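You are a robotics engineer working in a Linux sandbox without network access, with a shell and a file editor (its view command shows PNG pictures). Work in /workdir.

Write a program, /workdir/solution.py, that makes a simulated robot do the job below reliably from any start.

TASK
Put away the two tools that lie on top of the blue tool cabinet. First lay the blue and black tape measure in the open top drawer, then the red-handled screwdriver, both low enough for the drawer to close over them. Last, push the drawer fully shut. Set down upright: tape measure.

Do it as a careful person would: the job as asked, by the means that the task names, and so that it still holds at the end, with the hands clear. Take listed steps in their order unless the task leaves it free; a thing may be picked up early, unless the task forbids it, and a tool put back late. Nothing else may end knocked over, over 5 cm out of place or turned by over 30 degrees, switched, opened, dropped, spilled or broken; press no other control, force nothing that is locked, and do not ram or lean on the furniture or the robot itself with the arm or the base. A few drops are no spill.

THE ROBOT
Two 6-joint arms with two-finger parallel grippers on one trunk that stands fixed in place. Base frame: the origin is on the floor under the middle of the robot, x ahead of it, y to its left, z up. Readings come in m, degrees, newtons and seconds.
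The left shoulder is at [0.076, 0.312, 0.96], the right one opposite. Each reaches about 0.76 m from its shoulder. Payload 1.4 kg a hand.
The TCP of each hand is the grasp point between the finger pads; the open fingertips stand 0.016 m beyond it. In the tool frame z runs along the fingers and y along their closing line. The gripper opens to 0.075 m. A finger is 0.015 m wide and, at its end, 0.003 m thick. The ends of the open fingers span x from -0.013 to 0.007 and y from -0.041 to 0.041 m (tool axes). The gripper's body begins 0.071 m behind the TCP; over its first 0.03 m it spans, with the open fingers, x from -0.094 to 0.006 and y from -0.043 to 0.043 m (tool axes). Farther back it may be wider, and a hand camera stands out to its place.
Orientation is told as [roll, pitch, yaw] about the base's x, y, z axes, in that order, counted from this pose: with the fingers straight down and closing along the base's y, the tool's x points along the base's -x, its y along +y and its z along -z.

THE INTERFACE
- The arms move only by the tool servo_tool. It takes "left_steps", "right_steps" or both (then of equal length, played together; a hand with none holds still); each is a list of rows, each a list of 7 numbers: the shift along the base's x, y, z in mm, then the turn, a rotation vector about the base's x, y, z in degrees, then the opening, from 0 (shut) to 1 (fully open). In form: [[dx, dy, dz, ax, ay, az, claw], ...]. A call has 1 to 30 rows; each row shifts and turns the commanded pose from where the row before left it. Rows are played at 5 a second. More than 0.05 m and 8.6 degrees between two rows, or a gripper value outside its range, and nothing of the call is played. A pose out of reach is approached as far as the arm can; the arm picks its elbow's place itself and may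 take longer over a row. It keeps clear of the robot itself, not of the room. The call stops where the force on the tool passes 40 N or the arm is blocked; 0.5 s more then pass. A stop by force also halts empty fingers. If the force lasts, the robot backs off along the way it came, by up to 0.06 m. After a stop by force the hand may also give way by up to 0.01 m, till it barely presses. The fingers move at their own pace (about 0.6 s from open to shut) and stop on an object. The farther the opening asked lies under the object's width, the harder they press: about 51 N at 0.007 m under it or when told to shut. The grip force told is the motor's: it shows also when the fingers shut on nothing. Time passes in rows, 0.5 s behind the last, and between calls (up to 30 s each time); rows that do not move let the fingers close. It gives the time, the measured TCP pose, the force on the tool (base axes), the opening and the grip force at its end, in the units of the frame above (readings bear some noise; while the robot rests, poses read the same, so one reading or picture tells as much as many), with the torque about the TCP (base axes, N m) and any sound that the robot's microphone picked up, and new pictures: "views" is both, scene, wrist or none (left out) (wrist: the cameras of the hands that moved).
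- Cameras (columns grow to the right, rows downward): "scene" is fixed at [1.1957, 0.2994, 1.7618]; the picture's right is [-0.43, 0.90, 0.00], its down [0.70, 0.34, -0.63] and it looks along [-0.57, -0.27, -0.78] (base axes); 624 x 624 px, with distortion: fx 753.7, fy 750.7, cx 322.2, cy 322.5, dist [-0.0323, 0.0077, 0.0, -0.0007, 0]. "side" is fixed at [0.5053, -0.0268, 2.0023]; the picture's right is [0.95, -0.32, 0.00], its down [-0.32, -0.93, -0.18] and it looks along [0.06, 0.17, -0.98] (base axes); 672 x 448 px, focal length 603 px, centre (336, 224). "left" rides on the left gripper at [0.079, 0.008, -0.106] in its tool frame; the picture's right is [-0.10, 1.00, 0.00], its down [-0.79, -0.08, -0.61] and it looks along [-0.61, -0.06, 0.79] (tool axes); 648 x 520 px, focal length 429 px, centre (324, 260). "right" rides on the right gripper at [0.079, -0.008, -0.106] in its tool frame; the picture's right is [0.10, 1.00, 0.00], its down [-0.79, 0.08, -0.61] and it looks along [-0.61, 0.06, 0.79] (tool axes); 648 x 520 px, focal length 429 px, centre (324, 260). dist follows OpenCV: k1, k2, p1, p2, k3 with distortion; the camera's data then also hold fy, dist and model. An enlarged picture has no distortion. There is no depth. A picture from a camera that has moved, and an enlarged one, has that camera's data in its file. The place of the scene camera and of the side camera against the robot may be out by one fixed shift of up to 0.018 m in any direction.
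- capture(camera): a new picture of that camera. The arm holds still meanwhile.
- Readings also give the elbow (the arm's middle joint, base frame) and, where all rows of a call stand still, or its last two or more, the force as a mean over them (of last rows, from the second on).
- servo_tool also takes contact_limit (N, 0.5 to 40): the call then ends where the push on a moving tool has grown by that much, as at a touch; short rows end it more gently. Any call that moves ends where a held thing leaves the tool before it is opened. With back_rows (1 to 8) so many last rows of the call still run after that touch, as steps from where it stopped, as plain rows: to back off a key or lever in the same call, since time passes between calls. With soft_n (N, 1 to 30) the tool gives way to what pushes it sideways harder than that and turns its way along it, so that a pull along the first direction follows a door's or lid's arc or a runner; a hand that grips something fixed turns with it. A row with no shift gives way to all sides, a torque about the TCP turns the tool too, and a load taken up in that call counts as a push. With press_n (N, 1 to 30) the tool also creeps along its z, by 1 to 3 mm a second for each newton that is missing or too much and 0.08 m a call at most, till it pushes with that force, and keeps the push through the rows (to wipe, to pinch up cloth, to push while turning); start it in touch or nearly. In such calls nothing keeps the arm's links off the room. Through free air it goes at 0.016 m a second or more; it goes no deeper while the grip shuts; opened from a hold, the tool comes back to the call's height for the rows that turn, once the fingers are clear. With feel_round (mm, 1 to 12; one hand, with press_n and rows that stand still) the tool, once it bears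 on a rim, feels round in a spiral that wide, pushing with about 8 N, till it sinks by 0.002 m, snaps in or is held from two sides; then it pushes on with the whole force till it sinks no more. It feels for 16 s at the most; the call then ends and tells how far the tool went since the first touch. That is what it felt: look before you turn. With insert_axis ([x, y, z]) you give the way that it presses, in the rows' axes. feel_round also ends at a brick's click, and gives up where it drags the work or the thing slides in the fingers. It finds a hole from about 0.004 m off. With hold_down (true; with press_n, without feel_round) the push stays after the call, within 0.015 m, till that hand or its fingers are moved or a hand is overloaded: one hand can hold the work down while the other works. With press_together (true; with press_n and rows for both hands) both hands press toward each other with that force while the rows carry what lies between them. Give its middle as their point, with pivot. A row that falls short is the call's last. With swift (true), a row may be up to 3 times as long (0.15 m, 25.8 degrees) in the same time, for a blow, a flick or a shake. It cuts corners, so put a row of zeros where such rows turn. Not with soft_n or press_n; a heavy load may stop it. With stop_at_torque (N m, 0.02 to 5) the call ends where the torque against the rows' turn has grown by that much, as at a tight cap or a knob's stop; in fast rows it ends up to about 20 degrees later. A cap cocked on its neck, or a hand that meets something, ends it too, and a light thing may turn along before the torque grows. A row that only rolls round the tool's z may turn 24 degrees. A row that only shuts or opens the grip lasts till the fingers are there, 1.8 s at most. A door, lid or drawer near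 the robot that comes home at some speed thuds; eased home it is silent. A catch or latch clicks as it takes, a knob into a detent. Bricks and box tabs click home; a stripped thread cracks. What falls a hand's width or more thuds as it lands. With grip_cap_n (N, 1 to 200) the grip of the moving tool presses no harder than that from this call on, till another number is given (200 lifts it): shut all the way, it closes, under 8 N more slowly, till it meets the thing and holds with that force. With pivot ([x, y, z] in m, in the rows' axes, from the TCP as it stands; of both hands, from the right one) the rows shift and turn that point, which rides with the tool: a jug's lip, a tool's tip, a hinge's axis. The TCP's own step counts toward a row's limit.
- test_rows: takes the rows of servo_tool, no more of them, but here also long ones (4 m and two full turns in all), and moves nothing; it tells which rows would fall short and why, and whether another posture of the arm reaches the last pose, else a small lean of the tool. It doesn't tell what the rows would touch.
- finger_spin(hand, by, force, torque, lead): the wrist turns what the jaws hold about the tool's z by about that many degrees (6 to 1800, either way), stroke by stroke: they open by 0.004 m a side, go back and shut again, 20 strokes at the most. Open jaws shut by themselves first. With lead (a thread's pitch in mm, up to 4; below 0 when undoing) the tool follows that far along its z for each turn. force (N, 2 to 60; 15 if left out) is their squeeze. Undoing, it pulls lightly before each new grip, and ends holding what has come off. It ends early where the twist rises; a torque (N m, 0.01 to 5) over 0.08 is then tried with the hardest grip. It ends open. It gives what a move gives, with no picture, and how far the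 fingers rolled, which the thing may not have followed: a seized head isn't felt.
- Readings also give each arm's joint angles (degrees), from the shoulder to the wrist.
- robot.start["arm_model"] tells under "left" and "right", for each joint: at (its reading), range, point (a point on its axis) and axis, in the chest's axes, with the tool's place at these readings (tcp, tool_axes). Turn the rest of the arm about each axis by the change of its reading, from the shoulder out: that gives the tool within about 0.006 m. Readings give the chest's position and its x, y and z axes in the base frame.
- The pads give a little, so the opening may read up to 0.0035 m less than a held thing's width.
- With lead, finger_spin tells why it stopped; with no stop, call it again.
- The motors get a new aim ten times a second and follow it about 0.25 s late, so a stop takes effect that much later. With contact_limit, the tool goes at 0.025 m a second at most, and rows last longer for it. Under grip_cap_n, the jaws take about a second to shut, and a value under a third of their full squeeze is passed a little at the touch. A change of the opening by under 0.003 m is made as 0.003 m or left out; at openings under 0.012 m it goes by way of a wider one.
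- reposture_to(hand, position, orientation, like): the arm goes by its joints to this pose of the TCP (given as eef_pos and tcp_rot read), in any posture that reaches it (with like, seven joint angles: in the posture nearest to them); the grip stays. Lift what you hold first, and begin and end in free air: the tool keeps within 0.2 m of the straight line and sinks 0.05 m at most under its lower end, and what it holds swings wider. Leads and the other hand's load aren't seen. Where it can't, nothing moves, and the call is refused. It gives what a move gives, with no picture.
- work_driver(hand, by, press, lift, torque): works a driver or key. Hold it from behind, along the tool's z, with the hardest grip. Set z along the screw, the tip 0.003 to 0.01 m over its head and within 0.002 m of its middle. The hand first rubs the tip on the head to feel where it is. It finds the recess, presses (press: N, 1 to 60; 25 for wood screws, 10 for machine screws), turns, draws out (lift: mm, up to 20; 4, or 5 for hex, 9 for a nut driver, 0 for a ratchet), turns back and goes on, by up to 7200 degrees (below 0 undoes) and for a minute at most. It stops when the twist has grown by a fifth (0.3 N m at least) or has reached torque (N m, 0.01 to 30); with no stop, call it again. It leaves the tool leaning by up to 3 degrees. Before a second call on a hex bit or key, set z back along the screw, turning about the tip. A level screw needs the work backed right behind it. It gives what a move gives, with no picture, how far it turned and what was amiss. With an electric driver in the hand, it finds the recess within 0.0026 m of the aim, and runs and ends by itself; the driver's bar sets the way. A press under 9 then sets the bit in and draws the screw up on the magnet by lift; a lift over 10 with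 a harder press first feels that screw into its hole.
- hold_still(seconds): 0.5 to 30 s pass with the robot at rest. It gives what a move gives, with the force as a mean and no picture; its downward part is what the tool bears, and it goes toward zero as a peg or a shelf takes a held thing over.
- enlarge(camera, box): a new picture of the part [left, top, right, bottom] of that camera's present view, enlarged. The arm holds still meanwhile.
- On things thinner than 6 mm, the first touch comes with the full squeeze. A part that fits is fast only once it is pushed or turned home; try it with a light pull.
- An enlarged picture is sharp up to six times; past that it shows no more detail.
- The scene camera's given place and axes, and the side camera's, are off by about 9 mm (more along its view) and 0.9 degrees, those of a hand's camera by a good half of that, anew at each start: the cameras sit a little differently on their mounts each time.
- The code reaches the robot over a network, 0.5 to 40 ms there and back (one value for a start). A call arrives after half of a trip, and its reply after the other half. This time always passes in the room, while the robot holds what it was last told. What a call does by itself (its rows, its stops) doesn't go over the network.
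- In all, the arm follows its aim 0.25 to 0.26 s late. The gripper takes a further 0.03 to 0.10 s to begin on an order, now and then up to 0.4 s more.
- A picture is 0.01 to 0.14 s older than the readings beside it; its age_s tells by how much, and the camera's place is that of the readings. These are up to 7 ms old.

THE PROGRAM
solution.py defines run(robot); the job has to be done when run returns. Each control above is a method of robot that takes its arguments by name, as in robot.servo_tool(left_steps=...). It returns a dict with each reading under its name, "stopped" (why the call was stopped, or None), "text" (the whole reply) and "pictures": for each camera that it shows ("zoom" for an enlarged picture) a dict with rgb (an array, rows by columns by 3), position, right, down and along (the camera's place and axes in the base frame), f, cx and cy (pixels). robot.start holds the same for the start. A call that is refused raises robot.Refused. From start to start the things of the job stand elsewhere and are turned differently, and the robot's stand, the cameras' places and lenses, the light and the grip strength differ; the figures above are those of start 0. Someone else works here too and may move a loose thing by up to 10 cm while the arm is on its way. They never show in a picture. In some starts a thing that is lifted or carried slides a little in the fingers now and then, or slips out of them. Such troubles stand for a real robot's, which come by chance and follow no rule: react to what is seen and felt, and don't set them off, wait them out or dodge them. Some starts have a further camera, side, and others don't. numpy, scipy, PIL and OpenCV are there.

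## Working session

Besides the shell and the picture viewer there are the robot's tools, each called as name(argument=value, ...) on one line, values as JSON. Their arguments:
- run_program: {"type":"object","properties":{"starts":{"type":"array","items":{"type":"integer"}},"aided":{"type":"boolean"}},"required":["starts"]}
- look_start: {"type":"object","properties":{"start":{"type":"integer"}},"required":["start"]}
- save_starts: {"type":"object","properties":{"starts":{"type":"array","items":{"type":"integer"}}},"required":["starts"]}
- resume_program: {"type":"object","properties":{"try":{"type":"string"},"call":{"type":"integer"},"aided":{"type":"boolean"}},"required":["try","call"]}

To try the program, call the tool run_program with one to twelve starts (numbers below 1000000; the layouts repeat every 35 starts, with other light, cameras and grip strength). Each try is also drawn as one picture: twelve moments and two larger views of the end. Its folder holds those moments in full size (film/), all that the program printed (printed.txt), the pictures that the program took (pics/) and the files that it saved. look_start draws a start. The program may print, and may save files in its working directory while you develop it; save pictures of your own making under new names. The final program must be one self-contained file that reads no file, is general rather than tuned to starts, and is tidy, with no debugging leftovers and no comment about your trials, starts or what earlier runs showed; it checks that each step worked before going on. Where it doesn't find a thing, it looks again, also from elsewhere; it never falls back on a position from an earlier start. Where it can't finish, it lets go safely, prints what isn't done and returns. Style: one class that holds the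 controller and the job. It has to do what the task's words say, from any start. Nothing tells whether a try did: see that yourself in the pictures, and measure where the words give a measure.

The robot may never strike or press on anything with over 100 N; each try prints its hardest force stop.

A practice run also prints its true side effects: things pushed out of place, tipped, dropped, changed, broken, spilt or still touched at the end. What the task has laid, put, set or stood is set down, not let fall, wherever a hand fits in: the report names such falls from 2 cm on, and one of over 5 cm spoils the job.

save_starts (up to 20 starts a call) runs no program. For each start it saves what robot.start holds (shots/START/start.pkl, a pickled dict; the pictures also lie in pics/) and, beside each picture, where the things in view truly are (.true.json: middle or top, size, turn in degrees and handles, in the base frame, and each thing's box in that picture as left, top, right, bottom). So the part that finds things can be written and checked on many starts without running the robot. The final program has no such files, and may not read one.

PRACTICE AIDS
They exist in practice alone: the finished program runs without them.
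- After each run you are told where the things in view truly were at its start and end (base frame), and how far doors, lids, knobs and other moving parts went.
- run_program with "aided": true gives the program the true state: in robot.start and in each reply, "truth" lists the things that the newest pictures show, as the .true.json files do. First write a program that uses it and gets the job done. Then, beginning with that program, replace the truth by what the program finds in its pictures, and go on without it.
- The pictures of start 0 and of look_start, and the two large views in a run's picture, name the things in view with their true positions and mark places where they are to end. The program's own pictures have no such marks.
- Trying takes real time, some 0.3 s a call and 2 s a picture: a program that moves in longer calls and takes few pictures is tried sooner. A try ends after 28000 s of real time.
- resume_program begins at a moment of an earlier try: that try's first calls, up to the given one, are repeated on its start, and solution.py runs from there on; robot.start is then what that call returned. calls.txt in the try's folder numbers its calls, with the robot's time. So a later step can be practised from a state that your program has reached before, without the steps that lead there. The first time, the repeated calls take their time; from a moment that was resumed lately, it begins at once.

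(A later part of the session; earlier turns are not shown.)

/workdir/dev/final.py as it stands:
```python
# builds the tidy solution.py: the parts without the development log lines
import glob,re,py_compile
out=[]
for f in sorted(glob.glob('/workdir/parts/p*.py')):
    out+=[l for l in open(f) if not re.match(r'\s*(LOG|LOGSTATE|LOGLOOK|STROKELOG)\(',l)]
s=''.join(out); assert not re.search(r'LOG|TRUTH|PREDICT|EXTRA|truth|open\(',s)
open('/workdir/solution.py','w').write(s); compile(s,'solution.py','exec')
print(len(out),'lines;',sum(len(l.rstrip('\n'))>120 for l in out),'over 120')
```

```bash
cd /workdir && ls && ls parts dev && wc -l parts/*.py && python3 dev/final.py && wc -l solution.py
```

```text
dev
parts
pics
runs
shots
solution.py
start0
view
dev:
D.pkl
base.py
build.sh
calib.pkl
calib.py
calib2.py
calib3.py
data.py
e2.py
e3.py
e4.py
e5.py
e6.py
ed.py
fake.py
final.py
fitdims.py
fitpush.py
fixedposes.pkl
lib.py
list.py
log.py
mont.py
rakeall.sh
reach.py
replay.py
sheet.py
show.py
t.py
t_arms.py
t_berth.py
t_berth2.py
t_cab.py
t_cover.py
t_cover2.py
t_drag.py
t_ease.py
t_g30.py
t_home.py
t_inspect.py
t_level.py
t_map.py
t_map34.py
t_outl.py
t_plan.py
t_push.py
t_rad.py
t_rake.py
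t_regress.py
t_regsum.py
t_ruler1.py
t_scale.py
t_seat.py
t_stands.py
t_strokes.py
t_things.py
t_view.py
tools.py
x_drag.py
x_drop.py
x_drop1.py
x_flip.py
x_noside.py
x_resume.py

parts:
p1_geometry.py
p2_vision.py
p3_things.py
p4_plans.py
p5_job.py
p6_job.py
   234 parts/p1_geometry.py
   294 parts/p2_vision.py
   220 parts/p3_things.py
   183 parts/p4_plans.py
   365 parts/p5_job.py
   572 parts/p6_job.py
  1868 total
1843 lines; 0 over 120
1843 solution.py
```

```bash
cd /workdir && cat parts/p5_job.py
```

```text
# ---------------------------------------------------------------- the job

class Setback(Exception):
    """A step has not worked; the job looks again and goes on from what it then sees."""


class Job:
    """The controller of the arms and cameras, and the job that is done with them."""

    def __init__(self, robot):
        self.robot, self.state = robot, robot.start
        self.random = np.random.default_rng(0)
        self.hand = HANDS[0]                                   # the hand that is at work
        self.base = {}                                         # the robot's pose, as each arm has it
        self.offset = {hand: np.zeros(6) for hand in HANDS}    # true joint angles less those read
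        self.mount = {hand: np.eye(4) for hand in HANDS}       # true pose of the hand's camera in its given one
        self.lead = {hand: np.zeros(6) for hand in HANDS}      # how far the command runs ahead for friction
        self.command = {hand: links(hand, self.read_joints(hand))[3] for hand in HANDS}
        self.claw = {hand: 1.0 for hand in HANDS}
        self.calibrated = set()
        self.cameras = {}                                      # true poses of the fixed cameras
        self.opening = None                                    # how far the drawer stands out
        self.things = {}                                       # poses of the things that lie about
        self.fallen = {}                                       # where things slipped out that still lie as they fell
        self.held, self.in_hand = None, None                   # what the hand holds, and its pose in the tool
        self.taken_from = None                                 # where that lay
        self.ruler_home, self.borrowed = np.eye(4), False      # where the ruler belongs, and whether it is away
        self.firm = False                                      # whether it lies deep enough in the fingers for raking
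        self.leeway = ROOMY                                    # the least room that a plan may leave
        self.raked = {TAPE: 0, SCREWDRIVER: 0}                 # how many strokes each thing has had
        self.slides = 0                                        # how often it has been tried to slide the ruler home
        self.stroke = STROKE_LOW                               # the stroke that was planned last

    # ------------------------------------------------------------ where the arm is and may go

    def read_joints(self, hand):
        return np.delete(np.array(self.state[f'{hand}_joint angles'], float), 2)

    def joints(self, hand=None):
        hand = hand or self.hand
        return self.read_joints(hand) + self.offset[hand]

    def tool(self):
        return self.base[self.hand] @ links(self.hand, self.joints())[3]

    def gap(self, hand=None):
        return self.state[f'{hand or self.hand}_finger_gap']

    def solve(self, poses):
        return joints_for(self.hand, inverse(self.base[self.hand]) @ poses, self.offset[self.hand])

    def obstacles(self, without=(), opening=None):
        """The cabinet, the trunk, the other arm and the things, but for those named."""
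        other = OTHER_HAND[self.hand]
        other_arm = [self.base[other] @ link for link in links(other, self.joints(other))]
        return ([(np.eye(4), boxes) for boxes in room_boxes(self.opening if opening is None else opening)]
                + [(self.base[self.hand], TRUNK), *zip(other_arm, LINK_BOXES)]
                + [(pose, BOXES[name]) for name, pose in self.things.items() if name not in without])

    def clearance(self, joints, obstacles, gap=None, load=None, grounded=False):
        """How far the arm in each posture keeps from the obstacles, with a load of spheres in the tool's frame.

        Grounded fingers and loads may come close to the first obstacle, the surfaces that things lie on."""
        base = self.base[self.hand]
        parts = arm_parts(self.hand, joints, self.gap() if gap is None else gap, base)
        if load is None and self.held:
            load = moved_spheres(self.in_hand, CARRIED[self.held])
        low = parts[:2] + ([] if load is None else [moved_spheres(base @ links(self.hand, joints)[3], load)])
        return np.minimum(gaps(np.concatenate(low, -2), obstacles[grounded:]).min(-1),
                          gaps(np.concatenate(parts[2:], -2), obstacles).min(-1))

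    def merit(self, paths, obstacles, gap, load=None):
        """Rates each path of tool poses by its room to the joints' limits and to obstacles; -inf for too little."""
        joints, margin = self.solve(paths)
        margin, room = margin.min(-1), np.zeros(len(paths))
        possible = np.flatnonzero(margin > 3)
        for batch in np.array_split(possible, len(possible) // 200 + 1):
            room[batch] = self.clearance(joints[batch], obstacles, gap, load, True).min(-1, initial=1)
        return np.where(room > self.leeway, np.minimum(margin, 12) / 12 + np.minimum(room, 0.025) / 0.0125, -np.inf)

    def postures(self, count, margin):
        """Random postures over the cabinet and its drawer that keep that far from everything."""
        axis = carry(inverse(self.base[self.hand]), [(0, 0, TOP)])[0] - YAW_AXIS[self.hand]
        facing = MIRROR[self.hand] * np.degrees(np.arctan2(axis[1], axis[0]))
        joints = self.random.uniform((facing - 40, -20, 30, -50, 35, -100), (facing + 40, 55, 130, 82, 145, 100),
                                     (count, 6))
        tools = self.base[self.hand] @ links(self.hand, joints)[3]
        joints = joints[(tools[:, 2, 3] > TOP) & (tools[:, 2, 3] < 1.25) & (tools[:, 2, 2] < 0.3)]
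        return joints[self.clearance(joints, self.obstacles()) > margin]

    def route(self, goal, margin):
        """The corners of a free path in joint space from where the arm is to the goal."""
        obstacles, ends = self.obstacles(), np.array([self.joints(), goal])
        room = self.clearance(ends, obstacles) - 0.003

        def free(one, other):
            path = np.linspace(one, other, int(np.abs(other - one).max() / 1.5) + 2)
            from_ends = np.abs(path[:, None] - ends).max(2)
            return (self.clearance(path, obstacles) > np.minimum((room + 0.0005 * from_ends).min(1), margin)).all()

        if free(*ends):
            return ends
        between = ends[0] + self.random.uniform(0, 1, (500, 1)) * (ends[1] - ends[0])
        between = between + self.random.normal(size=(500, 6)) * self.random.uniform(3, 18, (500, 1))
        between = between[self.solve(self.base[self.hand] @ links(self.hand, between)[3])[1] > 3]
        between = between[self.clearance(between, obstacles) > margin][:120]
        nodes = np.vstack([ends, between, self.postures(150, margin)])
        lengths, proven = np.linalg.norm(nodes[:, None] - nodes, axis=2) + 10, set()
        for _ in range(400):
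            before, order = shortest_path(lengths, indices=1, return_predecessors=True)[1], [0]
            while before[order[-1]] >= 0:
                order.append(before[order[-1]])
            if len(order) == 1:
                break
            for edge in zip(order, order[1:]):
                if edge not in proven and not free(*nodes[list(edge)]):
                    lengths[edge] = lengths[edge[::-1]] = np.inf
                    break
                proven.add(edge)
            else:
                return nodes[order]
        raise Setback('there is no free way for the arm')

    # ------------------------------------------------------------ moving

    def play(self, path, steer=True, **options):
        """Moves the arm through the postures, one a row; tells whether a touch has stopped it.

        In free air it steers: how far the arm then falls short is made up for in later moves."""
        hand, last, rows = self.hand, self.joints(), []
        for joints in path:
            self.lead[hand] = np.clip(self.lead[hand] + 3 * (joints - last), -FRICTION, FRICTION)
            last, aim = joints, links(hand, joints - self.offset[hand] + self.lead[hand])[3]
            step = difference(aim, self.command[hand])
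            count = int(max(np.linalg.norm(step[:3]) / 0.14, np.linalg.norm(step[3:]) / 0.047)) + 1
            rows += [(np.r_[1000 * step[3:], np.degrees(step[:3])] / count).tolist() + [self.claw[hand]]] * count
            self.command[hand] = aim
        for first in range(0, len(rows), 30):
            self.state = self.robot.servo_tool(**{f'{hand}_steps': rows[first:first + 30]}, **options)
            short = any('out of reach' in key for key in self.state)
            LOG('  play', len(rows), options or '', 'tcp', self.tool()[:3, 3].round(4), 'err', (1000 * difference(self.tool(), self.base[hand] @ links(hand, last)[3])[3:]).round(1), 'F', self.state[f'{hand}_force'], 'gap', self.gap(), EXTRA(self.state))
            if self.state['stopped'] or short:
                self.lead[hand] = np.zeros(6)
                self.command[hand] = links(hand, self.read_joints(hand))[3]
                self.check_grip()
                if 'contact_limit' not in options or short:
                    raise Setback(f"the arm has not got through: {self.state['stopped'] or 'out of reach'}")
                return True
        if steer:
            trailing = difference(links(hand, self.read_joints(hand) + self.lead[hand])[3], self.command[hand])
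            self.command[hand] = advance(self.command[hand], 0.7 * trailing)
        self.check_grip()
        return False

    def check_grip(self):
        if self.held and self.gap() < 0.02:
            name, self.held = self.held, None
            self.fallen[name] = self.tool() @ self.in_hand
            self.note_ruler()
            raise Setback(f'the {name} has slipped out of the fingers')

    def level_route(self, goal):
        """The postures along a path to the tool pose on which a held tool stays low and level, if there is one."""
        start = self.tool()
        poses = advance(start, np.linspace(0, 1, 30)[:, None] * difference(goal, start))
        for height in max(start[2, 3], goal[2, 3]) + np.arange(0, 0.04, 0.01):
            poses[:, 2, 3] = height
            joints, margin = self.solve(np.concatenate([[start], poses, [goal]]))
            if margin[1:-1].min() > 1 and self.clearance(joints[1:-1], self.obstacles()).min() > 0.018:
                return joints
        return None

    def travel(self, goal, margin=0.025):
        """Goes round whatever is in the way to a tool pose, or to a posture."""
        corners = self.level_route(goal) if self.held in (TAPE, SCREWDRIVER) else None
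        LOG('  level', corners is not None) if self.held in (TAPE, SCREWDRIVER) else 0
        if corners is None:
            corners = self.route(self.solve(goal)[0] if np.ndim(goal) == 2 else goal, margin)
        self.play(paced(self.hand, corners, 0.025 if self.held else 0.035))

    def glide(self, pose, pace=0.015, **options):
        """Goes to the tool pose in a straight line; tells whether a touch has stopped it."""
        start = self.tool()
        step = difference(pose, start)
        count = int(max(np.linalg.norm(step[3:]), 0.25 * np.linalg.norm(step[:3])) / pace) + 1
        joints, margin = self.solve(advance(start, np.arange(1, count + 1)[:, None] / count * step))
        if margin[-1] < -3:
            raise Setback('a pose is out of reach')
        return self.play(joints, **options)

    def settle(self, pose, pace=0.015, tolerance=0.003):
        """Goes to the tool pose in a straight line, and makes up for what the soft joints fall short."""
        for _ in range(4):
            self.glide(pose, pace)
            miss = difference(pose, self.tool())
            if np.linalg.norm(miss[3:]) < tolerance and np.linalg.norm(miss[:3]) < 0.02:
                break

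    def feel(self, pose, depth, way=SINKING, lag=0.008):
        """Steps that way to the pose and at most depth beyond, till the hand lags; gives how far short of it it is.

        The joints also stick in free air, so the lag has to be the greater, the earlier it comes."""
        short = (pose - self.tool())[:3, 3] @ way
        for left in np.arange(short - 0.006, -depth, -0.005):
            struck = self.play([self.solve(shift(*-left * way) @ pose)[0]], steer=False, contact_limit=30)
            short = (pose - self.tool())[:3, 3] @ way
            LOG('  sink', round(left, 4), round(short - left, 4))
            if struck or short - left > lag + np.clip(0.6 * short, 0, 0.01):
                break
        LOG('touch', round(short, 4), 'lag', round(short - left, 4), (1000 * difference(self.tool(), pose)[3:]).round(1))
        return short

    def set_fingers(self, gap):
        self.claw[self.hand] = min(gap / OPEN, 1.0)
        self.state = self.robot.servo_tool(**{f'{self.hand}_steps': [[0.0] * 6 + [self.claw[self.hand]]] * 3})
        LOG('  fingers', gap, self.gap(), self.state[f'{self.hand}_finger_force'], EXTRA(self.state))

    # ------------------------------------------------------------ looking

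    def picture(self, camera):
        """A new view from that camera, with the arms marked in it."""
        reply = self.robot.capture(camera=camera)
        LOGSTATE(self, reply)
        view = view_of(reply['pictures'][camera])
        if camera in HANDS:
            view['joints'] = self.read_joints(camera)
            view['in_tool'] = inverse(links(camera, view['joints'])[3]) @ view['given']
            view['pose'] = self.tool() @ view['in_tool']
            cover(view, arm_parts(camera, self.joints(), self.gap(), self.base[camera])[:3], 0.007)
            view['pose'] = view['pose'] @ self.mount[camera]
        elif camera in self.cameras:
            view['pose'] = self.cameras[camera]
        for hand in set(HANDS) - {camera}:
            cover(view, arm_parts(hand, self.joints(hand), self.gap(hand), self.base.get(hand, np.eye(4))), 0.008)
        return view

    def outline(self, view):
        return cabinet_outline(view, self.opening)

    def look(self):
        """New views from the fixed cameras and the working hand's, ready to find things in."""
        LOGLOOK(self)
        views = [self.picture(camera) for camera in (*self.cameras, self.hand)]
        edges_only = self.without(views[-1], [self.held] if self.held else [])
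        register(edges_only, self.outline, (4, 2), edges_only['pose'], (0.2, 0.2, 0.2, 0.002, 0.002, 0.002))
        LOG('look', round(edges_only['share'], 2), edges_only['count'], (difference(edges_only['pose'], views[-1]['pose']) * np.repeat([57.3, 1000], 3)).round(1))
        if edges_only['share'] > 0.6:
            views[-1]['pose'] = edges_only['pose']
        for view in views:
            prepare(view, self.opening)
        return views

    def without(self, view, names):
        """The view, with the named things marked as hiding what is behind them."""
        view = dict(view, hidden=view['hidden'].copy())
        cover(view, [moved_spheres(pose, BODY[name]) for name, pose in self.things.items() if name in names], 0.007)
        if self.held and self.held in names:
            cover(view, [moved_spheres(self.tool() @ self.in_hand, CARRIED[self.held])], 0.007)
        return view

    def find_cabinet(self):
        """Finds the cabinet, and with it the true poses of the fixed cameras."""
        names = [camera for camera in self.robot.start['pictures'] if camera not in HANDS]
        for attempt in range(4):
            views = [self.picture(camera) for camera in names]
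            guesses = np.concatenate([cabinet_guesses(view, (4 + 2 * attempt) // len(views)) for view in views])
            guess = best_fit(views, guesses, self.random)[0]
            _, self.opening, views = best_fit(views, raised(guess, np.linspace(-0.03, 0.03, 5)), self.random)
            LOG('cabinet', self.opening, [round(view['share'], 2) for view in views])
            good = {name: view for name, view in zip(names, views) if view['share'] > 0.7 and view['count'] > 80}
            if good:
                break
            self.step_aside()
        else:
            raise Setback('the cabinet cannot be found')
        middle = shift(0, 0, TOP)
        places = np.array([place_of(view['given'] @ inverse(view['pose']) @ middle) for view in good.values()])
        places[:, 2] = places[0, 2] + wrap(places[:, 2] - places[0, 2])
        self.base = {hand: inverse(flat(places.mean(0))) for hand in HANDS}
        self.cameras = {name: view['pose'] for name, view in good.items()}

    def step_aside(self):
        """Raises both hands a little and draws them in, out of the fixed cameras' way."""
        for self.hand in HANDS:
            joints = self.joints()
            tool = links(self.hand, joints)[3]
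            high = joints_for(self.hand, shift(0, 0, max(1.02 - tool[2, 3], 0)) @ tool)[0]
            self.play(paced(self.hand, [joints, high, np.r_[high[0], max(high[1] - 12, -30), high[2:]]], 0.02))

    def rise(self):
        """Lifts the hand straight up, above the cabinet's top."""
        tool = self.tool()
        poses = raised(tool, np.arange(0, 1.03 - tool[2, 3], 0.005))
        poses = poses[self.solve(poses)[1] > 1]
        if len(poses):
            self.glide(poses[-1], 0.02)

    def vantages(self, points):
        """Postures that keep well clear of everything, the camera's poses, and which points it has in view."""
        view = self.without(self.picture(self.hand), [self.held] if self.held else [])
        joints = self.postures(5000, 0.03 if self.hand in self.calibrated else 0.055)
        cameras = self.base[self.hand] @ links(self.hand, joints)[3] @ view['in_tool'] @ self.mount[self.hand]
        return joints, cameras, in_picture(view, points, cameras)

    def calibrate(self):
        """Looks at the cabinet from several postures, to learn where the hand and its camera truly are."""
        a = HALF_WIDTH
        along, y = grid(np.linspace(-a, a, 14), (0, DEPTH, -self.opening))
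        x, across_top = grid((-a, a), np.linspace(0, DEPTH, 12))
        points = np.c_[np.r_[along, x], np.r_[y, across_top], np.r_[np.where(y < 0, 0.925, RIM), np.full(len(x), RIM)]]
        joints, cameras, seen = self.vantages(points)
        worth = np.sqrt(seen[:, :len(y)].sum(1) * seen[:, len(y):].sum(1)) * np.clip(cameras[:, 2, 3] - TOP, 0, 0.18)
        novelty, views = np.full(len(joints), 60.0), []
        for _ in range(14):
            choice = joints[(worth * novelty ** 0.7).argmax()]
            novelty = np.minimum(novelty, np.linalg.norm((joints - choice) * (1.2, 1, 0.7, 0.7, 1, 0.5), axis=1))
            self.travel(choice, 0.045)
            view, tcp = self.picture(self.hand), self.tool()[:3, 3]
            align(view, self.outline, view['pose'], tcp, (2.2, 2.2, 2.2, 0.012, 0.012, 0.008), self.random)
            register(view, self.outline, (5, 3), view['pose'], (1, 1, 1, 0.008, 0.008, 0.008))
            LOG('calib', choice.round(), round(view['share'], 2), view['count'])
            views += [view] if view['share'] > 0.7 and view['count'] > 70 else []
            if len(views) >= 7 and self.adjust(views):
                self.calibrated.add(self.hand)
                return
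        raise Setback("the hand's camera does not make out the cabinet")

    def adjust(self, views):
        """Fits the robot's pose, the joints' offsets, the camera's mount and the opening to the hand's views."""
        hand, base, opening, middle = self.hand, self.base[self.hand], self.opening, shift(0, 0, TOP)
        scale = np.r_[np.radians((0.5, 0.5, 1)), 0.02, 0.02, 0.004, (0.4, 1, 1, 2, 1.5, 3),
                      np.radians((0.4, 0.4, 0.4)), 0.004, 0.004, 0.007, 0.005]
        read, in_tool = (np.array([view[key] for view in views]) for key in ('joints', 'in_tool'))

        def model(numbers):
            values = numbers * scale
            return middle @ nudge(values[:6]) @ inverse(middle) @ base, values[6:12], nudge(values[12:18]), values[18]

        def cameras(numbers):
            robot, offset, mount, _ = model(numbers)
            return robot @ links(hand, read + offset)[3] @ in_tool @ mount

        def errors(numbers, width):
            misses = []
            for view, camera in zip(views, cameras(numbers)):
                points, *found = view['edges']
                drawn_out = np.outer(points[:, 1] < -0.05, (0, model(numbers)[3], 0))
                misses.append(edge_errors(view, (points - drawn_out, *found), camera))
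            return np.r_[0.3 * softened(np.concatenate(misses), width), numbers]

        numbers = np.zeros(len(scale))
        for width, reach in ((20, 0), (5, 0), (1.5, 6), (1.2, 4), (1.2, 3)):
            numbers = least_squares(errors, numbers, max_nfev=12, args=(width,)).x
            for view, camera in zip(views, cameras(numbers)):
                if reach:
                    view['pose'] = camera
                    match_edges(view, self.outline, reach)
        shares = [view['share'] for view in views]
        LOG('adjust', np.round(shares, 2), (numbers * scale * np.r_[[57.3] * 3, [1000] * 3, [1] * 6, [57.3] * 3, [1000] * 4]).round(1))
        if np.median(shares) < 0.6:
            return False
        self.base[hand], self.offset[hand], self.mount[hand], further = model(numbers)
        self.opening = opening + further
        return True
```

```bash
cd /workdir && cat parts/p6_job.py
```

```text
    # ------------------------------------------------------------ finding things

    def axis(self):
        return complex(*carry(self.base[self.hand], [YAW_AXIS[self.hand]])[0, :2])

    def spot(self, views, name):
        """Looks for the thing on the top and in the drawer, and notes its pose; tells whether it is seen."""
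        views = [self.without(view, {TAPE, RULER, self.held} - {name}) for view in views]
        known = self.things.get(name)
        disturbed = self.borrowed if name == RULER else known is not None or name in self.fallen
        pose, score, possible = search(views, name, known, disturbed, self.opening, self.random)
        unmoved = pose is not None and known is not None and apart(pose, known) < 0.03
        seen = score > max(LEAST[name][0], LEAST[name][1] * possible * (0.5 if unmoved else 1))
        LOG('spot', name, seen, round(score), round(score / (possible + 1), 2), pose is not None and np.r_[place_of(pose), attitude_of(name, pose)].round(3), TRUTH(self, name, pose))
        if seen and name == RULER:
            outward = np.r_[pose[:2, 3] - (self.axis().real, self.axis().imag), 0]
            before = self.fallen.get(RULER, known)
            pose = pose @ turn(Z, 180 * (pose[:3, 0] @ (outward if before is None else before[:3, 0]) < 0))
        if seen:
            self.things[name] = pose
        return seen

    def inspect(self, views):
        """Finds how the held ruler sits in the fingers, in which it may slide and pivot."""
        views = [self.without(view, {TAPE}) for view in views]
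        tool, scale = self.tool(), np.r_[np.radians((1, 6, 1)), 0.009, 0.002, 0.009]
        possible = evidence(views, RULER, (tool @ self.in_hand)[None])[1][0]

        def rate(steps):
            prior = np.log1p(steps ** 2).sum(1) + 0.3 * (steps[:, [0, 2, 4]] ** 2).sum(1)
            return evidence(views, RULER, tool @ nudge(steps * scale) @ self.in_hand)[0] - 0.012 * possible * prior

        starts = self.random.normal(size=(800, 6)) * (1, 2, 1, 1, 1, 1) * np.linspace(0, 1.5, 800)[:, None]
        best = climb(rate, starts, np.full(6, 0.4), self.random)
        LOG('inspect', round(possible), (rate(np.array([0 * best, best])) / (possible + 1)).round(2), (best * scale * np.repeat([57.3, 1000], 3)).round(1), TRUTH(self, RULER, tool @ nudge(best * scale) @ self.in_hand))
        if rate(best[None])[0] > max(LEAST[RULER][0], 0.15 * possible):
            self.in_hand = nudge(best * scale) @ self.in_hand

    def survey(self, *needed):
        """Looks at where everything is; while a needed thing is not seen, looks again from elsewhere."""
        for attempt in range(6):
            views = self.look()
            self.check_grip()
            if self.held == RULER:
                self.inspect(views)
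            seen = {name for name in (RULER, TAPE, SCREWDRIVER, PENCIL) if name != self.held and self.spot(views, name)}
            missing = [name for name in needed if name not in seen]
            if not missing:
                return
            self.look_elsewhere(missing[0] if attempt < 2 else None)
        raise Setback(f'the {missing[0]} is nowhere to be seen')

    def look_elsewhere(self, name):
        """Moves the hand's camera to a new view of where the thing was last seen, or else of the top or the drawer."""
        pose = self.things.get(name, self.fallen.get(name))
        if pose is not None:
            points = carry(pose, BODY[name][:, :3])
        else:
            level = self.random.choice((TOP, FLOOR))
            points = np.c_[self.random.uniform(*surface_bounds(level, self.opening), (40, 2)), np.full(40, level)]
        joints, cameras, seen = self.vantages(points)
        height = np.clip(cameras[:, 2, 3] - points[0, 2], 0, 0.2)
        novelty = np.minimum(np.abs(joints - self.joints()).max(1), 25)
        self.travel(joints[(seen.mean(1) * height * novelty * self.random.uniform(0.8, 1, len(joints))).argmax()])

    # ------------------------------------------------------------ planning

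    def staying(self, starts):
        """A bonus, up to one, for plans that start where the hand already is."""
        return np.clip(1.5 - apart(starts, self.tool()) / 0.04, 0, 1)

    def grasps(self, name, pose):
        """The grips that the arm can take on the thing at that pose: ways in, its poses in the tool, and ratings."""
        before, after, cost = grips(name)
        tools, obstacles = pose @ before, self.obstacles([name])
        if name == RULER:
            paths = raised(tools, (0.08, 0, 0.04, max(TOP + 0.05 - pose[2, 3], 0.06)))
            x, y, z = carry(tools, [FINGERTIP])[:, 0].T
            cost = np.where(z > np.where((np.abs(x) < HALF_WIDTH) & (y > 0), TOP, FLOOR) - 0.005, cost, np.inf)
        else:
            paths = np.concatenate([backed(tools, (APPROACH, 0, APPROACH / 2)), raised(tools, [0.03])], 1)
            obstacles.append((pose, BOXES[name]))
        rating = self.merit(paths, obstacles, SPAN[name], NO_LOAD) - cost
        possible = np.isfinite(rating)
        return paths[possible, :2], inverse(after[possible]), rating[possible]

    def berths(self, name, in_hand):
        """The poses in the drawer at which the arm can set the thing down, best first, and their ratings.

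        The tape measure needs bare floor to stand on; the screwdriver may lie across the ruler if it must."""
        bounds = surface_bounds(FLOOR, self.opening) - [(0, 0), (0, 0.008)]
        places = grid(*(np.arange(low + 0.03, high - 0.03, 0.015) for low, high in bounds.T), np.arange(0, 360, 10))
        poses = flat(np.transpose(places), FLOOR + HALF[name][2])
        poses = poses[self.solve(raised(poses @ inverse(in_hand), (0, HOVER)))[1].min(1) > 3]
        spheres, ignored = moved_spheres(poses, BODY[name]), [name] + [RULER] * (name == SCREWDRIVER)
        room = {other: gaps(spheres, [(pose, BOXES[other])]).min(-1) for other, pose in self.things.items()}
        free = np.min([room_within(spheres, bounds)] + [room[other] for other in room if other not in ignored], 0)
        chosen = np.flatnonzero(free > 0.011)
        chosen = chosen[::len(chosen) // 1500 + 1]
        tools, load = poses[chosen] @ inverse(in_hand), moved_spheres(in_hand, BODY[name])
        rating = self.merit(raised(tools, np.linspace(0, HOVER, 4)), self.obstacles(ignored), RELEASE, load)
        if RULER in room:
            rating += 200 * np.clip(room[RULER][chosen], 0, 0.004)
        order = np.argsort(-rating)[:np.isfinite(rating).sum()]
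        return poses[chosen[order]], rating[order]

    def room_left(self, poses):
        """For each berth of the tape measure, how well the arm can then take the ruler and lay down the screwdriver."""
        later = []
        if RULER in self.things:
            paths, in_hand, rating = self.grasps(RULER, self.things[RULER])
            later.append((RULER, paths[:, 1], in_hand, rating))
        for end in (0, 180):
            in_hand = inverse(shift(-0.046, 0, 0) @ leaning(end, 45))
            berths, rating = (values[:300:4] for values in self.berths(SCREWDRIVER, in_hand))
            later.append((SCREWDRIVER, berths @ inverse(in_hand), in_hand, rating))
        total = np.zeros(len(poses))
        for name, tools, in_hand, rating in later:
            parts = arm_parts(self.hand, self.solve(tools)[0], RELEASE, self.base[self.hand])
            spheres = np.concatenate(parts[:5] + [moved_spheres(tools @ in_hand, BODY[name])], -2)
            room = np.array([gaps(spheres, [(pose, BOXES[TAPE])]).min(-1) for pose in poses])
            total += (rating + 80 * np.minimum(room, 0.03) - 4 * (room < 0.012)).max(1, initial=-1)
        return total

    def placing(self, poses, in_hand):
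        """Tool poses that put what is held at these poses, or just above them where the fingertips would lie lower."""
        tools = poses @ inverse(in_hand)
        level = poses[..., 2, 3] - np.abs(poses[..., 2, :3]) @ HALF[self.held]
        tools[..., 2, 3] = np.maximum(tools[..., 2, 3], level + fingertip_drop(tools, self.gap()))
        return tools

    def best_grip(self, name, pose):
        """The rating and the plan of the best grip on the thing with which it can also be set down in the drawer."""
        paths, in_hand, rating = self.grasps(name, pose)
        rating += 0.6 * self.staying(paths[:, 0])
        while np.isfinite(rating.max(initial=-np.inf)):
            best = rating.argmax()
            if name == RULER or any(len(self.berths(name, turn(Y, pivot) @ in_hand[best])[0]) > 5
                                    for pivot in PIVOTS[name]):
                return rating[best], (*paths[best], in_hand[best])
            rating[apart(inverse(in_hand), inverse(in_hand[best])) < 0.005] = -np.inf
        return -np.inf, None

    def plan_grasp(self, name):
        plan = self.best_grip(name, self.things[name])[1]
        if plan is None:
            raise Setback(f'the {name} cannot be grasped where it lies')
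        return plan

    def plan_berth(self):
        """Plans to set what is held down in the drawer; a long thing may pivot in the fingers as it lands."""
        best, plan = -np.inf, None
        for pivot in PIVOTS[self.held]:
            in_hand = inverse(self.placing(np.eye(4), turn(Y, pivot) @ self.in_hand))
            poses, rating = self.berths(self.held, in_hand)
            if len(poses):
                starts = shift(0, 0, HOVER) @ poses @ inverse(in_hand)
                rating += 0.6 * self.staying(starts)
                rating += self.room_left(poses) if self.held == TAPE else -abs(pivot) / 10
                if self.held == RULER:
                    rating += np.where(self.tidiness(poses) > -15, self.tidiness(poses), -np.inf)
                if rating.max() > best:
                    best, pose = rating.max(), poses[rating.argmax()]
                    plan = starts[rating.argmax()], pose @ inverse(in_hand), pose
        if plan is None:
            raise Setback(f'there is no room for the {self.held} in the drawer')
        LOG('berth', round(best, 2), place_of(plan[2]).round(3), 'pivot', np.degrees(np.linalg.norm(difference(plan[1] @ self.in_hand, plan[2])[:3])).round())
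        return plan

    def plan_return(self):
        """Plans to lay what is held where it was taken from; the ruler, where it belongs."""
        home = self.ruler_home if self.held == RULER else self.taken_from
        x, y, heading = grid(*[np.linspace(-1, 1, 7)] * 3)
        poses = home @ flat(np.c_[0.021 * x, 0.021 * y, 9 * heading])
        paths = raised(self.placing(poses, self.in_hand), np.linspace(0, TOP + 0.055 - home[2, 3], 5))
        load = moved_spheres(self.in_hand, BODY[self.held])
        rating = self.merit(paths, self.obstacles(), RELEASE, load) - 1.5 * (x ** 2 + y ** 2 + heading ** 2)
        if not np.isfinite(rating.max()):
            raise Setback(f'the {self.held} cannot be laid back')
        return *paths[rating.argmax(), [-1, 0]], poses[rating.argmax()]

    def plan_parking(self):
        """Plans to lay the ruler where it belongs, or else as near to there as the arm can."""
        with suppress(Setback):
            return self.plan_return()
        return self.plan_berth()

    def plan_seat(self):
        """Plans to lay the ruler on the top with its near end out over the rim, where it can be taken deeper."""
        along, inward, slant, overhang = grid(np.arange(0.04, 0.97, 0.03), (0, 90, 180), np.arange(-50, 51, 10),
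                                              (0.055, 0.075))
        x = np.where(inward == 90, 2 * along - 1, np.sign(inward - 90)) * HALF_WIDTH
        heading = np.radians(inward + slant)
        middle = x + 1j * (inward != 90) * along * DEPTH + (HALF[RULER][0] - overhang) * np.exp(1j * heading)
        poses = lying(RULER, np.c_[middle.real, middle.imag, inward + slant, np.tile(SEATED, (len(x), 1))])
        spheres, obstacles = moved_spheres(poses, BODY[RULER]), self.obstacles()
        room = gaps(spheres, [(pose, BOXES[name]) for name, pose in self.things.items()]).min(-1)
        far_half = room_within(spheres[:, BODY[RULER][:, 0] > 0], surface_bounds(TOP, 0))
        paths = raised(self.placing(poses, self.in_hand), (0.07, 0.035, 0))
        rating = (self.merit(paths, obstacles, SPAN[RULER], NO_LOAD) + 0.6 * self.staying(paths[:, 0])
                  + self.merit(raised(poses @ grips(RULER)[0][0], (0, 0.08)), obstacles, SPAN[RULER], NO_LOAD)
                  + 30 * np.minimum(room, 0.05) - (slant / 45) ** 2 - 10 * overhang)
        rating[np.minimum(room, far_half) < 0.015] = -np.inf
        if not np.isfinite(rating.max()):
            raise Setback('there is no place to lay the ruler across the rim')
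        return *paths[rating.argmax(), [0, -1]], poses[rating.argmax()]

    def goals(self, name):
        """Random places on the mat at which the thing would be easy to grasp."""
        spots = self.axis() + self.random.uniform(0.3, 0.7, 300000) * np.exp(2j * np.pi * self.random.random(300000))
        spots = spots[(np.abs(spots.real) < HALF_WIDTH - 0.04) & (np.abs(spots.imag - DEPTH / 2) < DEPTH / 2 - 0.04)]
        poses = flat(np.c_[spots.real, spots.imag, self.random.uniform(0, 360, len(spots))], TOP + HALF[name][2])
        poses = poses[room_within(moved_spheres(poses, BODY[name]), surface_bounds(TOP, 0)) > 0.035]
        tools, _, cost = grips(name)
        poses = self.random.choice(poses, 40000)
        paths = backed(poses @ self.random.choice(tools[cost < 0.9], len(poses)), (0, APPROACH))
        near = np.flatnonzero(self.solve(paths)[1].min(1) > 6)
        centres, facings = on_mat(name, poses[near[:3000]])
        merit = self.merit(paths[near[:3000]], self.obstacles([name]), SPAN[name], NO_LOAD)
        easy = merit > min(merit.max(initial=0) - 0.4, 2.2)
        if not easy.any():
            raise Setback(f'there is no place from which the {name} could be grasped')
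        return centres[easy][:800], facings[easy][:800]

    def plan_stroke(self, name, goals):
        """Plans the stroke of the ruler that brings the thing nearest to a grasp."""
        centre, facing = on_mat(name, self.things[name])
        axis, obstacles, above = self.axis(), self.obstacles([name]), shift(0, 0, 2 * HALF[name][2] + 0.015)
        target = [(self.things[name], BOXES[name])]
        others = [(pose, BOXES[other]) for other, pose in self.things.items()
                  if other != name and (other != SCREWDRIVER or self.raked[TAPE] < 3)]

        def tool_poses(numbers, steps):
            return strokes(name, centre, facing, axis, numbers, steps)[1] @ inverse(self.in_hand)

        def rate(numbers):
            tools = tool_poses(numbers, 4)
            paths = np.concatenate([tools, above @ tools[:, [0, -1]]], 1)
            rating = 0.01 * (self.merit(paths, obstacles, self.gap(), NO_LOAD) + self.staying(paths[:, -2])
                             + np.minimum(numbers[:, 6], 12) / 6)
            fits = np.flatnonzero(np.isfinite(rating))
            ruler = moved_spheres(tools[fits] @ self.in_hand, BODY[RULER])
< truncated lines 244-265 >
...s, others).min(-1))
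        gain = worth(ends) + 100 * np.minimum(room, 0.015)
        way, spot, swing, tilt, roll = grid(np.flatnonzero(gain > gain[0] + 0.3), np.linspace(-0.14, 0.1, 9),
                                            (-15, 0, 15), np.arange(28, 74, 5), (-90, 90))
        x, y, z = carry(ruler, np.outer(spot, (1, 0, 0))).T
        tools = shift(x, y, z) @ leaning(np.angle(x + 1j * y - self.axis(), deg=True) + swing, tilt) @ turn(Z, roll)
        tools = tools @ shift(0.0035, np.sign(tools[:, 2, 1]) * (OPEN / 2 + 0.003), -FINGERTIP[Z])
        steps = np.outer(ways[way], (0, 0, 1 / 3, 2 / 3, 1, 1))
        paths = shift(steps.real, steps.imag, np.array((0.045, 0, 0, 0, 0, 0.045))) @ tools[:, None]
        usable = supported(np.c_[x, y, z, level_under(z)], self.opening) & (z < level_under(z) + 0.025)
        usable &= self.solve(shift(0, 0, -PRESS) @ paths[:, [1, -2]])[1].min(1) > 1
        rating, paths = (gain[way] - (spot < -0.12) + self.random.uniform(0, 0.3, len(way)))[usable], paths[usable]
        rating += self.merit(paths, self.obstacles([RULER]), OPEN) + self.staying(paths[:, 0])
        if not np.isfinite(rating.max(initial=-np.inf)):
            raise Setback('no fingertip can slide the ruler where it lies')
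        LOG('drag', [round(float(v[usable][rating.argmax()]), 3) for v in (spot, np.angle(ways[way], deg=True), abs(ways[way]), gain[way] - gain[0], swing, tilt, roll)], round(rating.max(), 1), 'predict', place_of(ends[way[usable][rating.argmax()]]).round(3))
        return paths[rating.argmax()][[0, 1, -2]]

    def plan_push(self):
        """Plans how the shut fingers push the drawer's pull home: tool poses at its start and end, and a rating."""
        tilts = np.arange(0, 61, 10)
        x, swing, first_tilt, last_tilt = grid(np.arange(-0.26, 0.27, 0.04), np.arange(-60, 61, 15), tilts, tilts)
        rating, ends = -np.abs(first_tilt - last_tilt) / 60 - np.abs(x), []
        for opening, tilt in ((self.opening, first_tilt), (0, last_tilt)):
            heading = np.degrees(np.angle(x + 1j * (PULL_FRONT - opening) - self.axis())) + swing
            tool = leaning(heading, tilt)
            tool = shift(x, 0, PULL_HEIGHT - 0.017 + fingertip_drop(tool, 0)) @ tool
            ends.append(shift(0, PULL_FRONT - opening - finger_front(self.hand, tool), 0) @ tool)
            rating += 0.7 * np.sin(np.radians(heading))
        steps = np.array([difference(last, first) for first, last in zip(*ends)])
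        merits = []
        for share in np.linspace(0, 1, 4):
            tools = shift(0, -0.025, 0) @ nudge(share * steps * np.repeat((1, 0), 3))
            tools[:, :3, :3] = tools[:, :3, :3] @ ends[0][:, :3, :3]
            tools[:, :3, 3] += ends[0][:, :3, 3] + share * steps[:, 3:]
            paths = np.stack([tools, shift(0, 0.01, 0) @ tools], 1)
            merits.append(self.merit(paths, self.obstacles(self.things, (1 - share) * self.opening), 0))
        rating += np.min(merits, 0) - 9 * (self.solve(shift(0, 0.035, 0) @ ends[1])[1] < 2)
        return ends[0][rating.argmax()], ends[1][rating.argmax()], rating.max()

    # ------------------------------------------------------------ the steps

    def line_up(self, plan, *needed):
        """Goes to where the plan starts, then looks and plans anew, till it still starts there; gives its rest."""
        start, *rest = plan()
        self.travel(start)
        for _ in range(4):
            self.settle(start, tolerance=0.006)
            self.survey(*needed)
            start, *rest = plan()
            if apart(start, self.tool()) < 0.04:
                break
            self.travel(start)
        self.settle(start)
        return rest

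    def pick(self, name):
        self.set_fingers(SPAN[name])
        tool, in_hand = self.line_up(lambda: self.plan_grasp(name), name)
        start = self.tool()
        self.firm = name != RULER or bite(in_hand) > BITE / 2
        if not self.firm:
            self.settle(shift(0, 0, 0.018) @ tool, tolerance=0.002)
            tool, aimed = shift(0, 0, min(self.feel(tool, 0.018) + 0.004, 0)) @ tool, tool
            in_hand = inverse(tool) @ aimed @ in_hand
        else:
            self.settle(tool, 0.01, 0.002)
        self.set_fingers(0)
        if abs(self.gap() - 0.031) > 0.006:
            self.set_fingers(SPAN[name])
            self.glide(start)
            raise Setback(f'the fingers have missed the {name}')
        if name == RULER:
            self.note_ruler()
        self.held, self.in_hand, self.taken_from = name, in_hand, self.things.pop(name)
        self.fallen.pop(name, None)
        LOG('picked', name, TRUTH(self, name, self.tool() @ self.in_hand))
        self.glide(shift(0, 0, 0.03) @ tool, 0.008)
        if name == RULER:
            start = shift(0, 0, max(TOP + 0.05 - self.taken_from[2, 3], 0.06)) @ tool
        self.settle(start, tolerance=0.008)

    def set_down(self, plan):
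        """Carries what is held to the pose that the plan gives, and lets go of it once it bears on the surface."""
        tool, pose = self.line_up(plan)
        name, start = self.held, self.tool()
        self.settle(shift(0, 0, 0.048 if name == TAPE else 0.03) @ tool, 0.012, 0.002)
        if self.feel(tool, 0.03) > 0.042:
            self.glide(start)
            raise Setback(f'something is in the way of the {name}')
        self.glide(self.tool(), steer=False)
        self.held, self.things[name] = None, pose
        self.set_fingers(RELEASE)
        self.glide(shift(0, 0, 0.04) @ self.tool(), 0.008)
        self.glide(start)

    def rake(self, name):
        """Draws the thing nearer with one stroke of the ruler."""
        goals = self.goals(name)
        (tools,) = self.line_up(lambda: self.plan_stroke(name, goals), name)
        self.raked[name] += 1
        self.settle(shift(0, 0, 0.022) @ tools[0], 0.01, 0.002)
        self.glide(tools[0], 0.008, steer=False)
        LOG('at stroke', TRUTH(self, RULER, self.tool() @ self.in_hand))
        STROKELOG(self, name, 0)
        self.play(self.solve(tools[1:])[0], steer=False)
        STROKELOG(self, name, 1)
        LOG('in stroke', TRUTH(self, RULER, self.tool() @ self.in_hand), 'lag', (1000 * difference(self.tool() @ self.in_hand @ shift(.156, 0, 0), tools[-1] @ self.in_hand @ shift(.156, 0, 0))[3:]).round())
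        self.glide(tools[-5], 0.006, steer=False)
        self.glide(shift(0, 0, 2 * HALF[name][2] + 0.015) @ tools[-5])

    def drag_ruler(self, worth):
        self.set_fingers(OPEN)
        first, last = self.line_up(lambda: self.plan_drag(worth), RULER)
        self.note_ruler()
        step = difference(last, first)
        shares = np.linspace(0, 1, int(np.linalg.norm(step) / 0.006) + 2)
        pressed = shift(0, 0, -PRESS) @ advance(first, np.outer(shares, step))
        self.settle(shift(0, 0, 0.018) @ first, 0.01, 0.002)
        self.glide(pressed[0], 0.005, steer=False)
        self.play(self.solve(pressed[1:])[0], steer=False)
        LOG('dragged', (1000 * difference(self.tool(), last)[3:]).round(1), TRUTH(self, RULER, self.things[RULER]))
        del self.things[RULER]
        self.glide(shift(0, 0, 0.045) @ last)

    def note_ruler(self):
        """Notes where the ruler belongs, as it may leave its place."""
        if RULER in self.things and not self.borrowed:
            self.ruler_home = self.ruler_home if self.is_home(self.things[RULER]) else self.things[RULER]
            self.borrowed = True

    def is_home(self, ruler):
        away = inverse(self.ruler_home) @ ruler
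        return np.linalg.norm(away[:3, 3]) < 0.04 and away[0, 0] > np.cos(np.radians(20))

    def handiness(self, rulers):
        """Rates poses of the ruler by how near they are to the arm, and by the grips that it can take on them."""
        if abs(rulers[0, 2, 2]) < 0.5:  # it stands on its edge, and tips onto its face when it is slid sideways
            along, _, sideways = np.abs(inverse(self.things[RULER]) @ rulers)[:, :3, 3].T
            return -100 * np.hypot(along, sideways - 0.04)
        ease = [self.grasps(RULER, ruler)[2].max(initial=-5) for ruler in rulers]
        return 2 * np.array(ease) - 30 * np.abs(rulers[:, 0, 3] + 1j * rulers[:, 1, 3] - self.axis())

    def tidiness(self, rulers):
        """Rates poses of the ruler by how near they are to where it belongs."""
        x, y, heading = place_of(inverse(self.ruler_home) @ rulers).T
        return -60 * np.hypot(x, y) - np.abs(heading) / 6

    def fetch_ruler(self):
        """Takes the next step toward holding the ruler."""
        self.survey(RULER)
        if self.best_grip(RULER, self.things[RULER])[1]:
            self.pick(RULER)
        else:
            self.drag_ruler(self.handiness)

    def regrip(self):
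        self.set_down(self.plan_seat)
        self.fetch_ruler()

    def is_parked(self):
        """Whether the ruler has been laid in the drawer."""
        return RULER in self.things and RULER not in self.fallen and self.things[RULER][2, 3] < TOP

    def is_back(self):
        return self.is_parked() and self.is_home(self.things[RULER])

    def return_ruler(self):
        """Takes the next step toward having the ruler lie where it belongs."""
        if self.held:
            try:
                self.plan_parking()
            except Setback:
                self.regrip()
        if self.held:
            self.set_down(self.plan_parking)
        elif not self.is_parked():
            self.fetch_ruler()
        elif not self.is_back():
            self.slides += 1
            self.drag_ruler(self.tidiness)
        if not self.held:
            self.survey(RULER)
            self.borrowed = not self.is_back()

    def ruler_may_wait(self, name, ease):
        """Whether the thing goes first: as it has fallen, or the ruler will not slide home, or is needed again."""
        if name in self.fallen and ease > -np.inf:
            return True
        return self.is_parked() and (self.slides > 6 or name == TAPE and not self.best_grip(RULER, self.ruler_home)[1])

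    def stow(self, name):
        """Takes the next step toward having the thing set down in the drawer; tells whether that is done."""
        if self.held == name:
            self.set_down(self.plan_berth)
            return False
        self.survey(name)
        if name == TAPE and self.things[TAPE][2, 2] < 0.9:
            raise Setback('the tape measure has toppled')
        on_top = self.things[name][2, 3] > TOP
        low = carry(self.things[name], BODY[name][:, :3])[:, 2].max() < HEADROOM - 0.016
        ease = self.best_grip(name, self.things[name])[0]
        LOG('stow', name, on_top, low, round(ease, 2))
        if on_top and ease < (1.2 if self.held else 0) - 0.2 * max(self.raked[name] - 4, 0):
            if not self.held:
                self.fetch_ruler()
            elif not self.firm or apart(inverse(self.in_hand), grips(RULER)[0][0]) > 0.05:
                self.regrip()
            else:
                self.rake(name)
        elif self.borrowed and (self.held or not self.ruler_may_wait(name, ease)):
            self.return_ruler()
        elif low and (name not in self.fallen or ease == -np.inf and self.leeway == TIGHT):
            return True
        else:
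            self.pick(name)
        return False

    def hand_over(self):
        """Takes the working hand away from the drawer, and makes the other one ready."""
        joints = self.postures(1000, 0.05)
        lane = [(np.eye(4), [[(-HALF_WIDTH, -0.6, 0), (HALF_WIDTH, 0.1, 2)]])]
        self.travel(joints[self.clearance(joints, lane).argmax()])
        self.hand = OTHER_HAND[self.hand]
        if self.hand not in self.calibrated:
            self.calibrate()

    def shut_drawer(self):
        """Pushes the drawer shut; tells whether it is shut."""
        if self.plan_push()[2] < 1:
            self.hand_over()
        first, last, rating = self.plan_push()
        if rating < -3:
            raise Setback('the drawer cannot be reached')
        self.set_fingers(0)
        self.travel(shift(0, -0.03, 0) @ first)
        self.settle(shift(0, -0.02, 0) @ first)
        self.glide(shift(0, -0.03, 0) @ last, 0.008)
        short = self.feel(last, 0.035, SHUTTING, 0.012)
        LOG('pushed', round(short, 4))
        self.glide(shift(0, -0.05, 0) @ self.tool())
        self.rise()
        self.opening = max(short, 0)
        return -0.02 < short < 0.006

    def get_ready(self):
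        """Finds the cabinet, frees the hands, and calibrates the one that is nearer to the top."""
        self.find_cabinet()
        distances = {}
        for self.hand in HANDS:
            distances[self.hand] = np.hypot(max(abs(self.axis().real) - HALF_WIDTH, 0), min(self.axis().imag, 0))
            if self.clearance(self.joints(), self.obstacles()[:2]) < 0.06:
                self.rise()
        self.hand = min(distances, key=distances.get)
        self.calibrate()
        return True

    def let_go(self):
        """Lays down what is held, where it came from if possible, and lifts the hand clear."""
        for plan in (self.plan_return, self.plan_berth):
            with suppress(Setback):
                if self.held:
                    self.set_down(plan)
        with suppress(Setback):
            if self.held:
                self.feel(self.tool(), self.tool()[2, 3] - FLOOR + 0.01)
        self.held = None
        self.set_fingers(OPEN)
        with suppress(Setback):
            self.rise()

    def persist(self, step, *arguments):
        """Repeats the step till it tells that its work is done; after setbacks, plans may pass closer to things."""
        setbacks = []
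        for _ in range(50):
            self.leeway = ROOMY if len(setbacks) < 3 else TIGHT
            try:
                if step(*arguments):
                    return
            except Setback as setback:
                setbacks.append(setback)
                LOG('SETBACK', setback)
                if len(setbacks) > 7:
                    raise
                print(f'Trying again, as {setback}.')
        raise Setback('it takes too many attempts')

    def work(self):
        to_do = {'put the tape measure away': (self.stow, TAPE), 'put the screwdriver away': (self.stow, SCREWDRIVER),
                 'shut the drawer': (self.shut_drawer,)}
        try:
            self.persist(self.get_ready)
            for name in list(to_do):
                self.persist(*to_do[name])
                del to_do[name]
            print('Both tools are in the drawer, and it is shut.')
        except (Setback, self.robot.Refused) as reason:
            if self.calibrated:
                self.let_go()
            print(f"Stopped, as {reason}. Not done: {', '.join(to_do)}.")
        if self.borrowed and not self.is_back():
            print('The ruler is not back in its place.')
        for name in self.fallen:
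            print(f'The {name} has fallen and could not be set down again.')


def run(robot):
    Job(robot).work()
```

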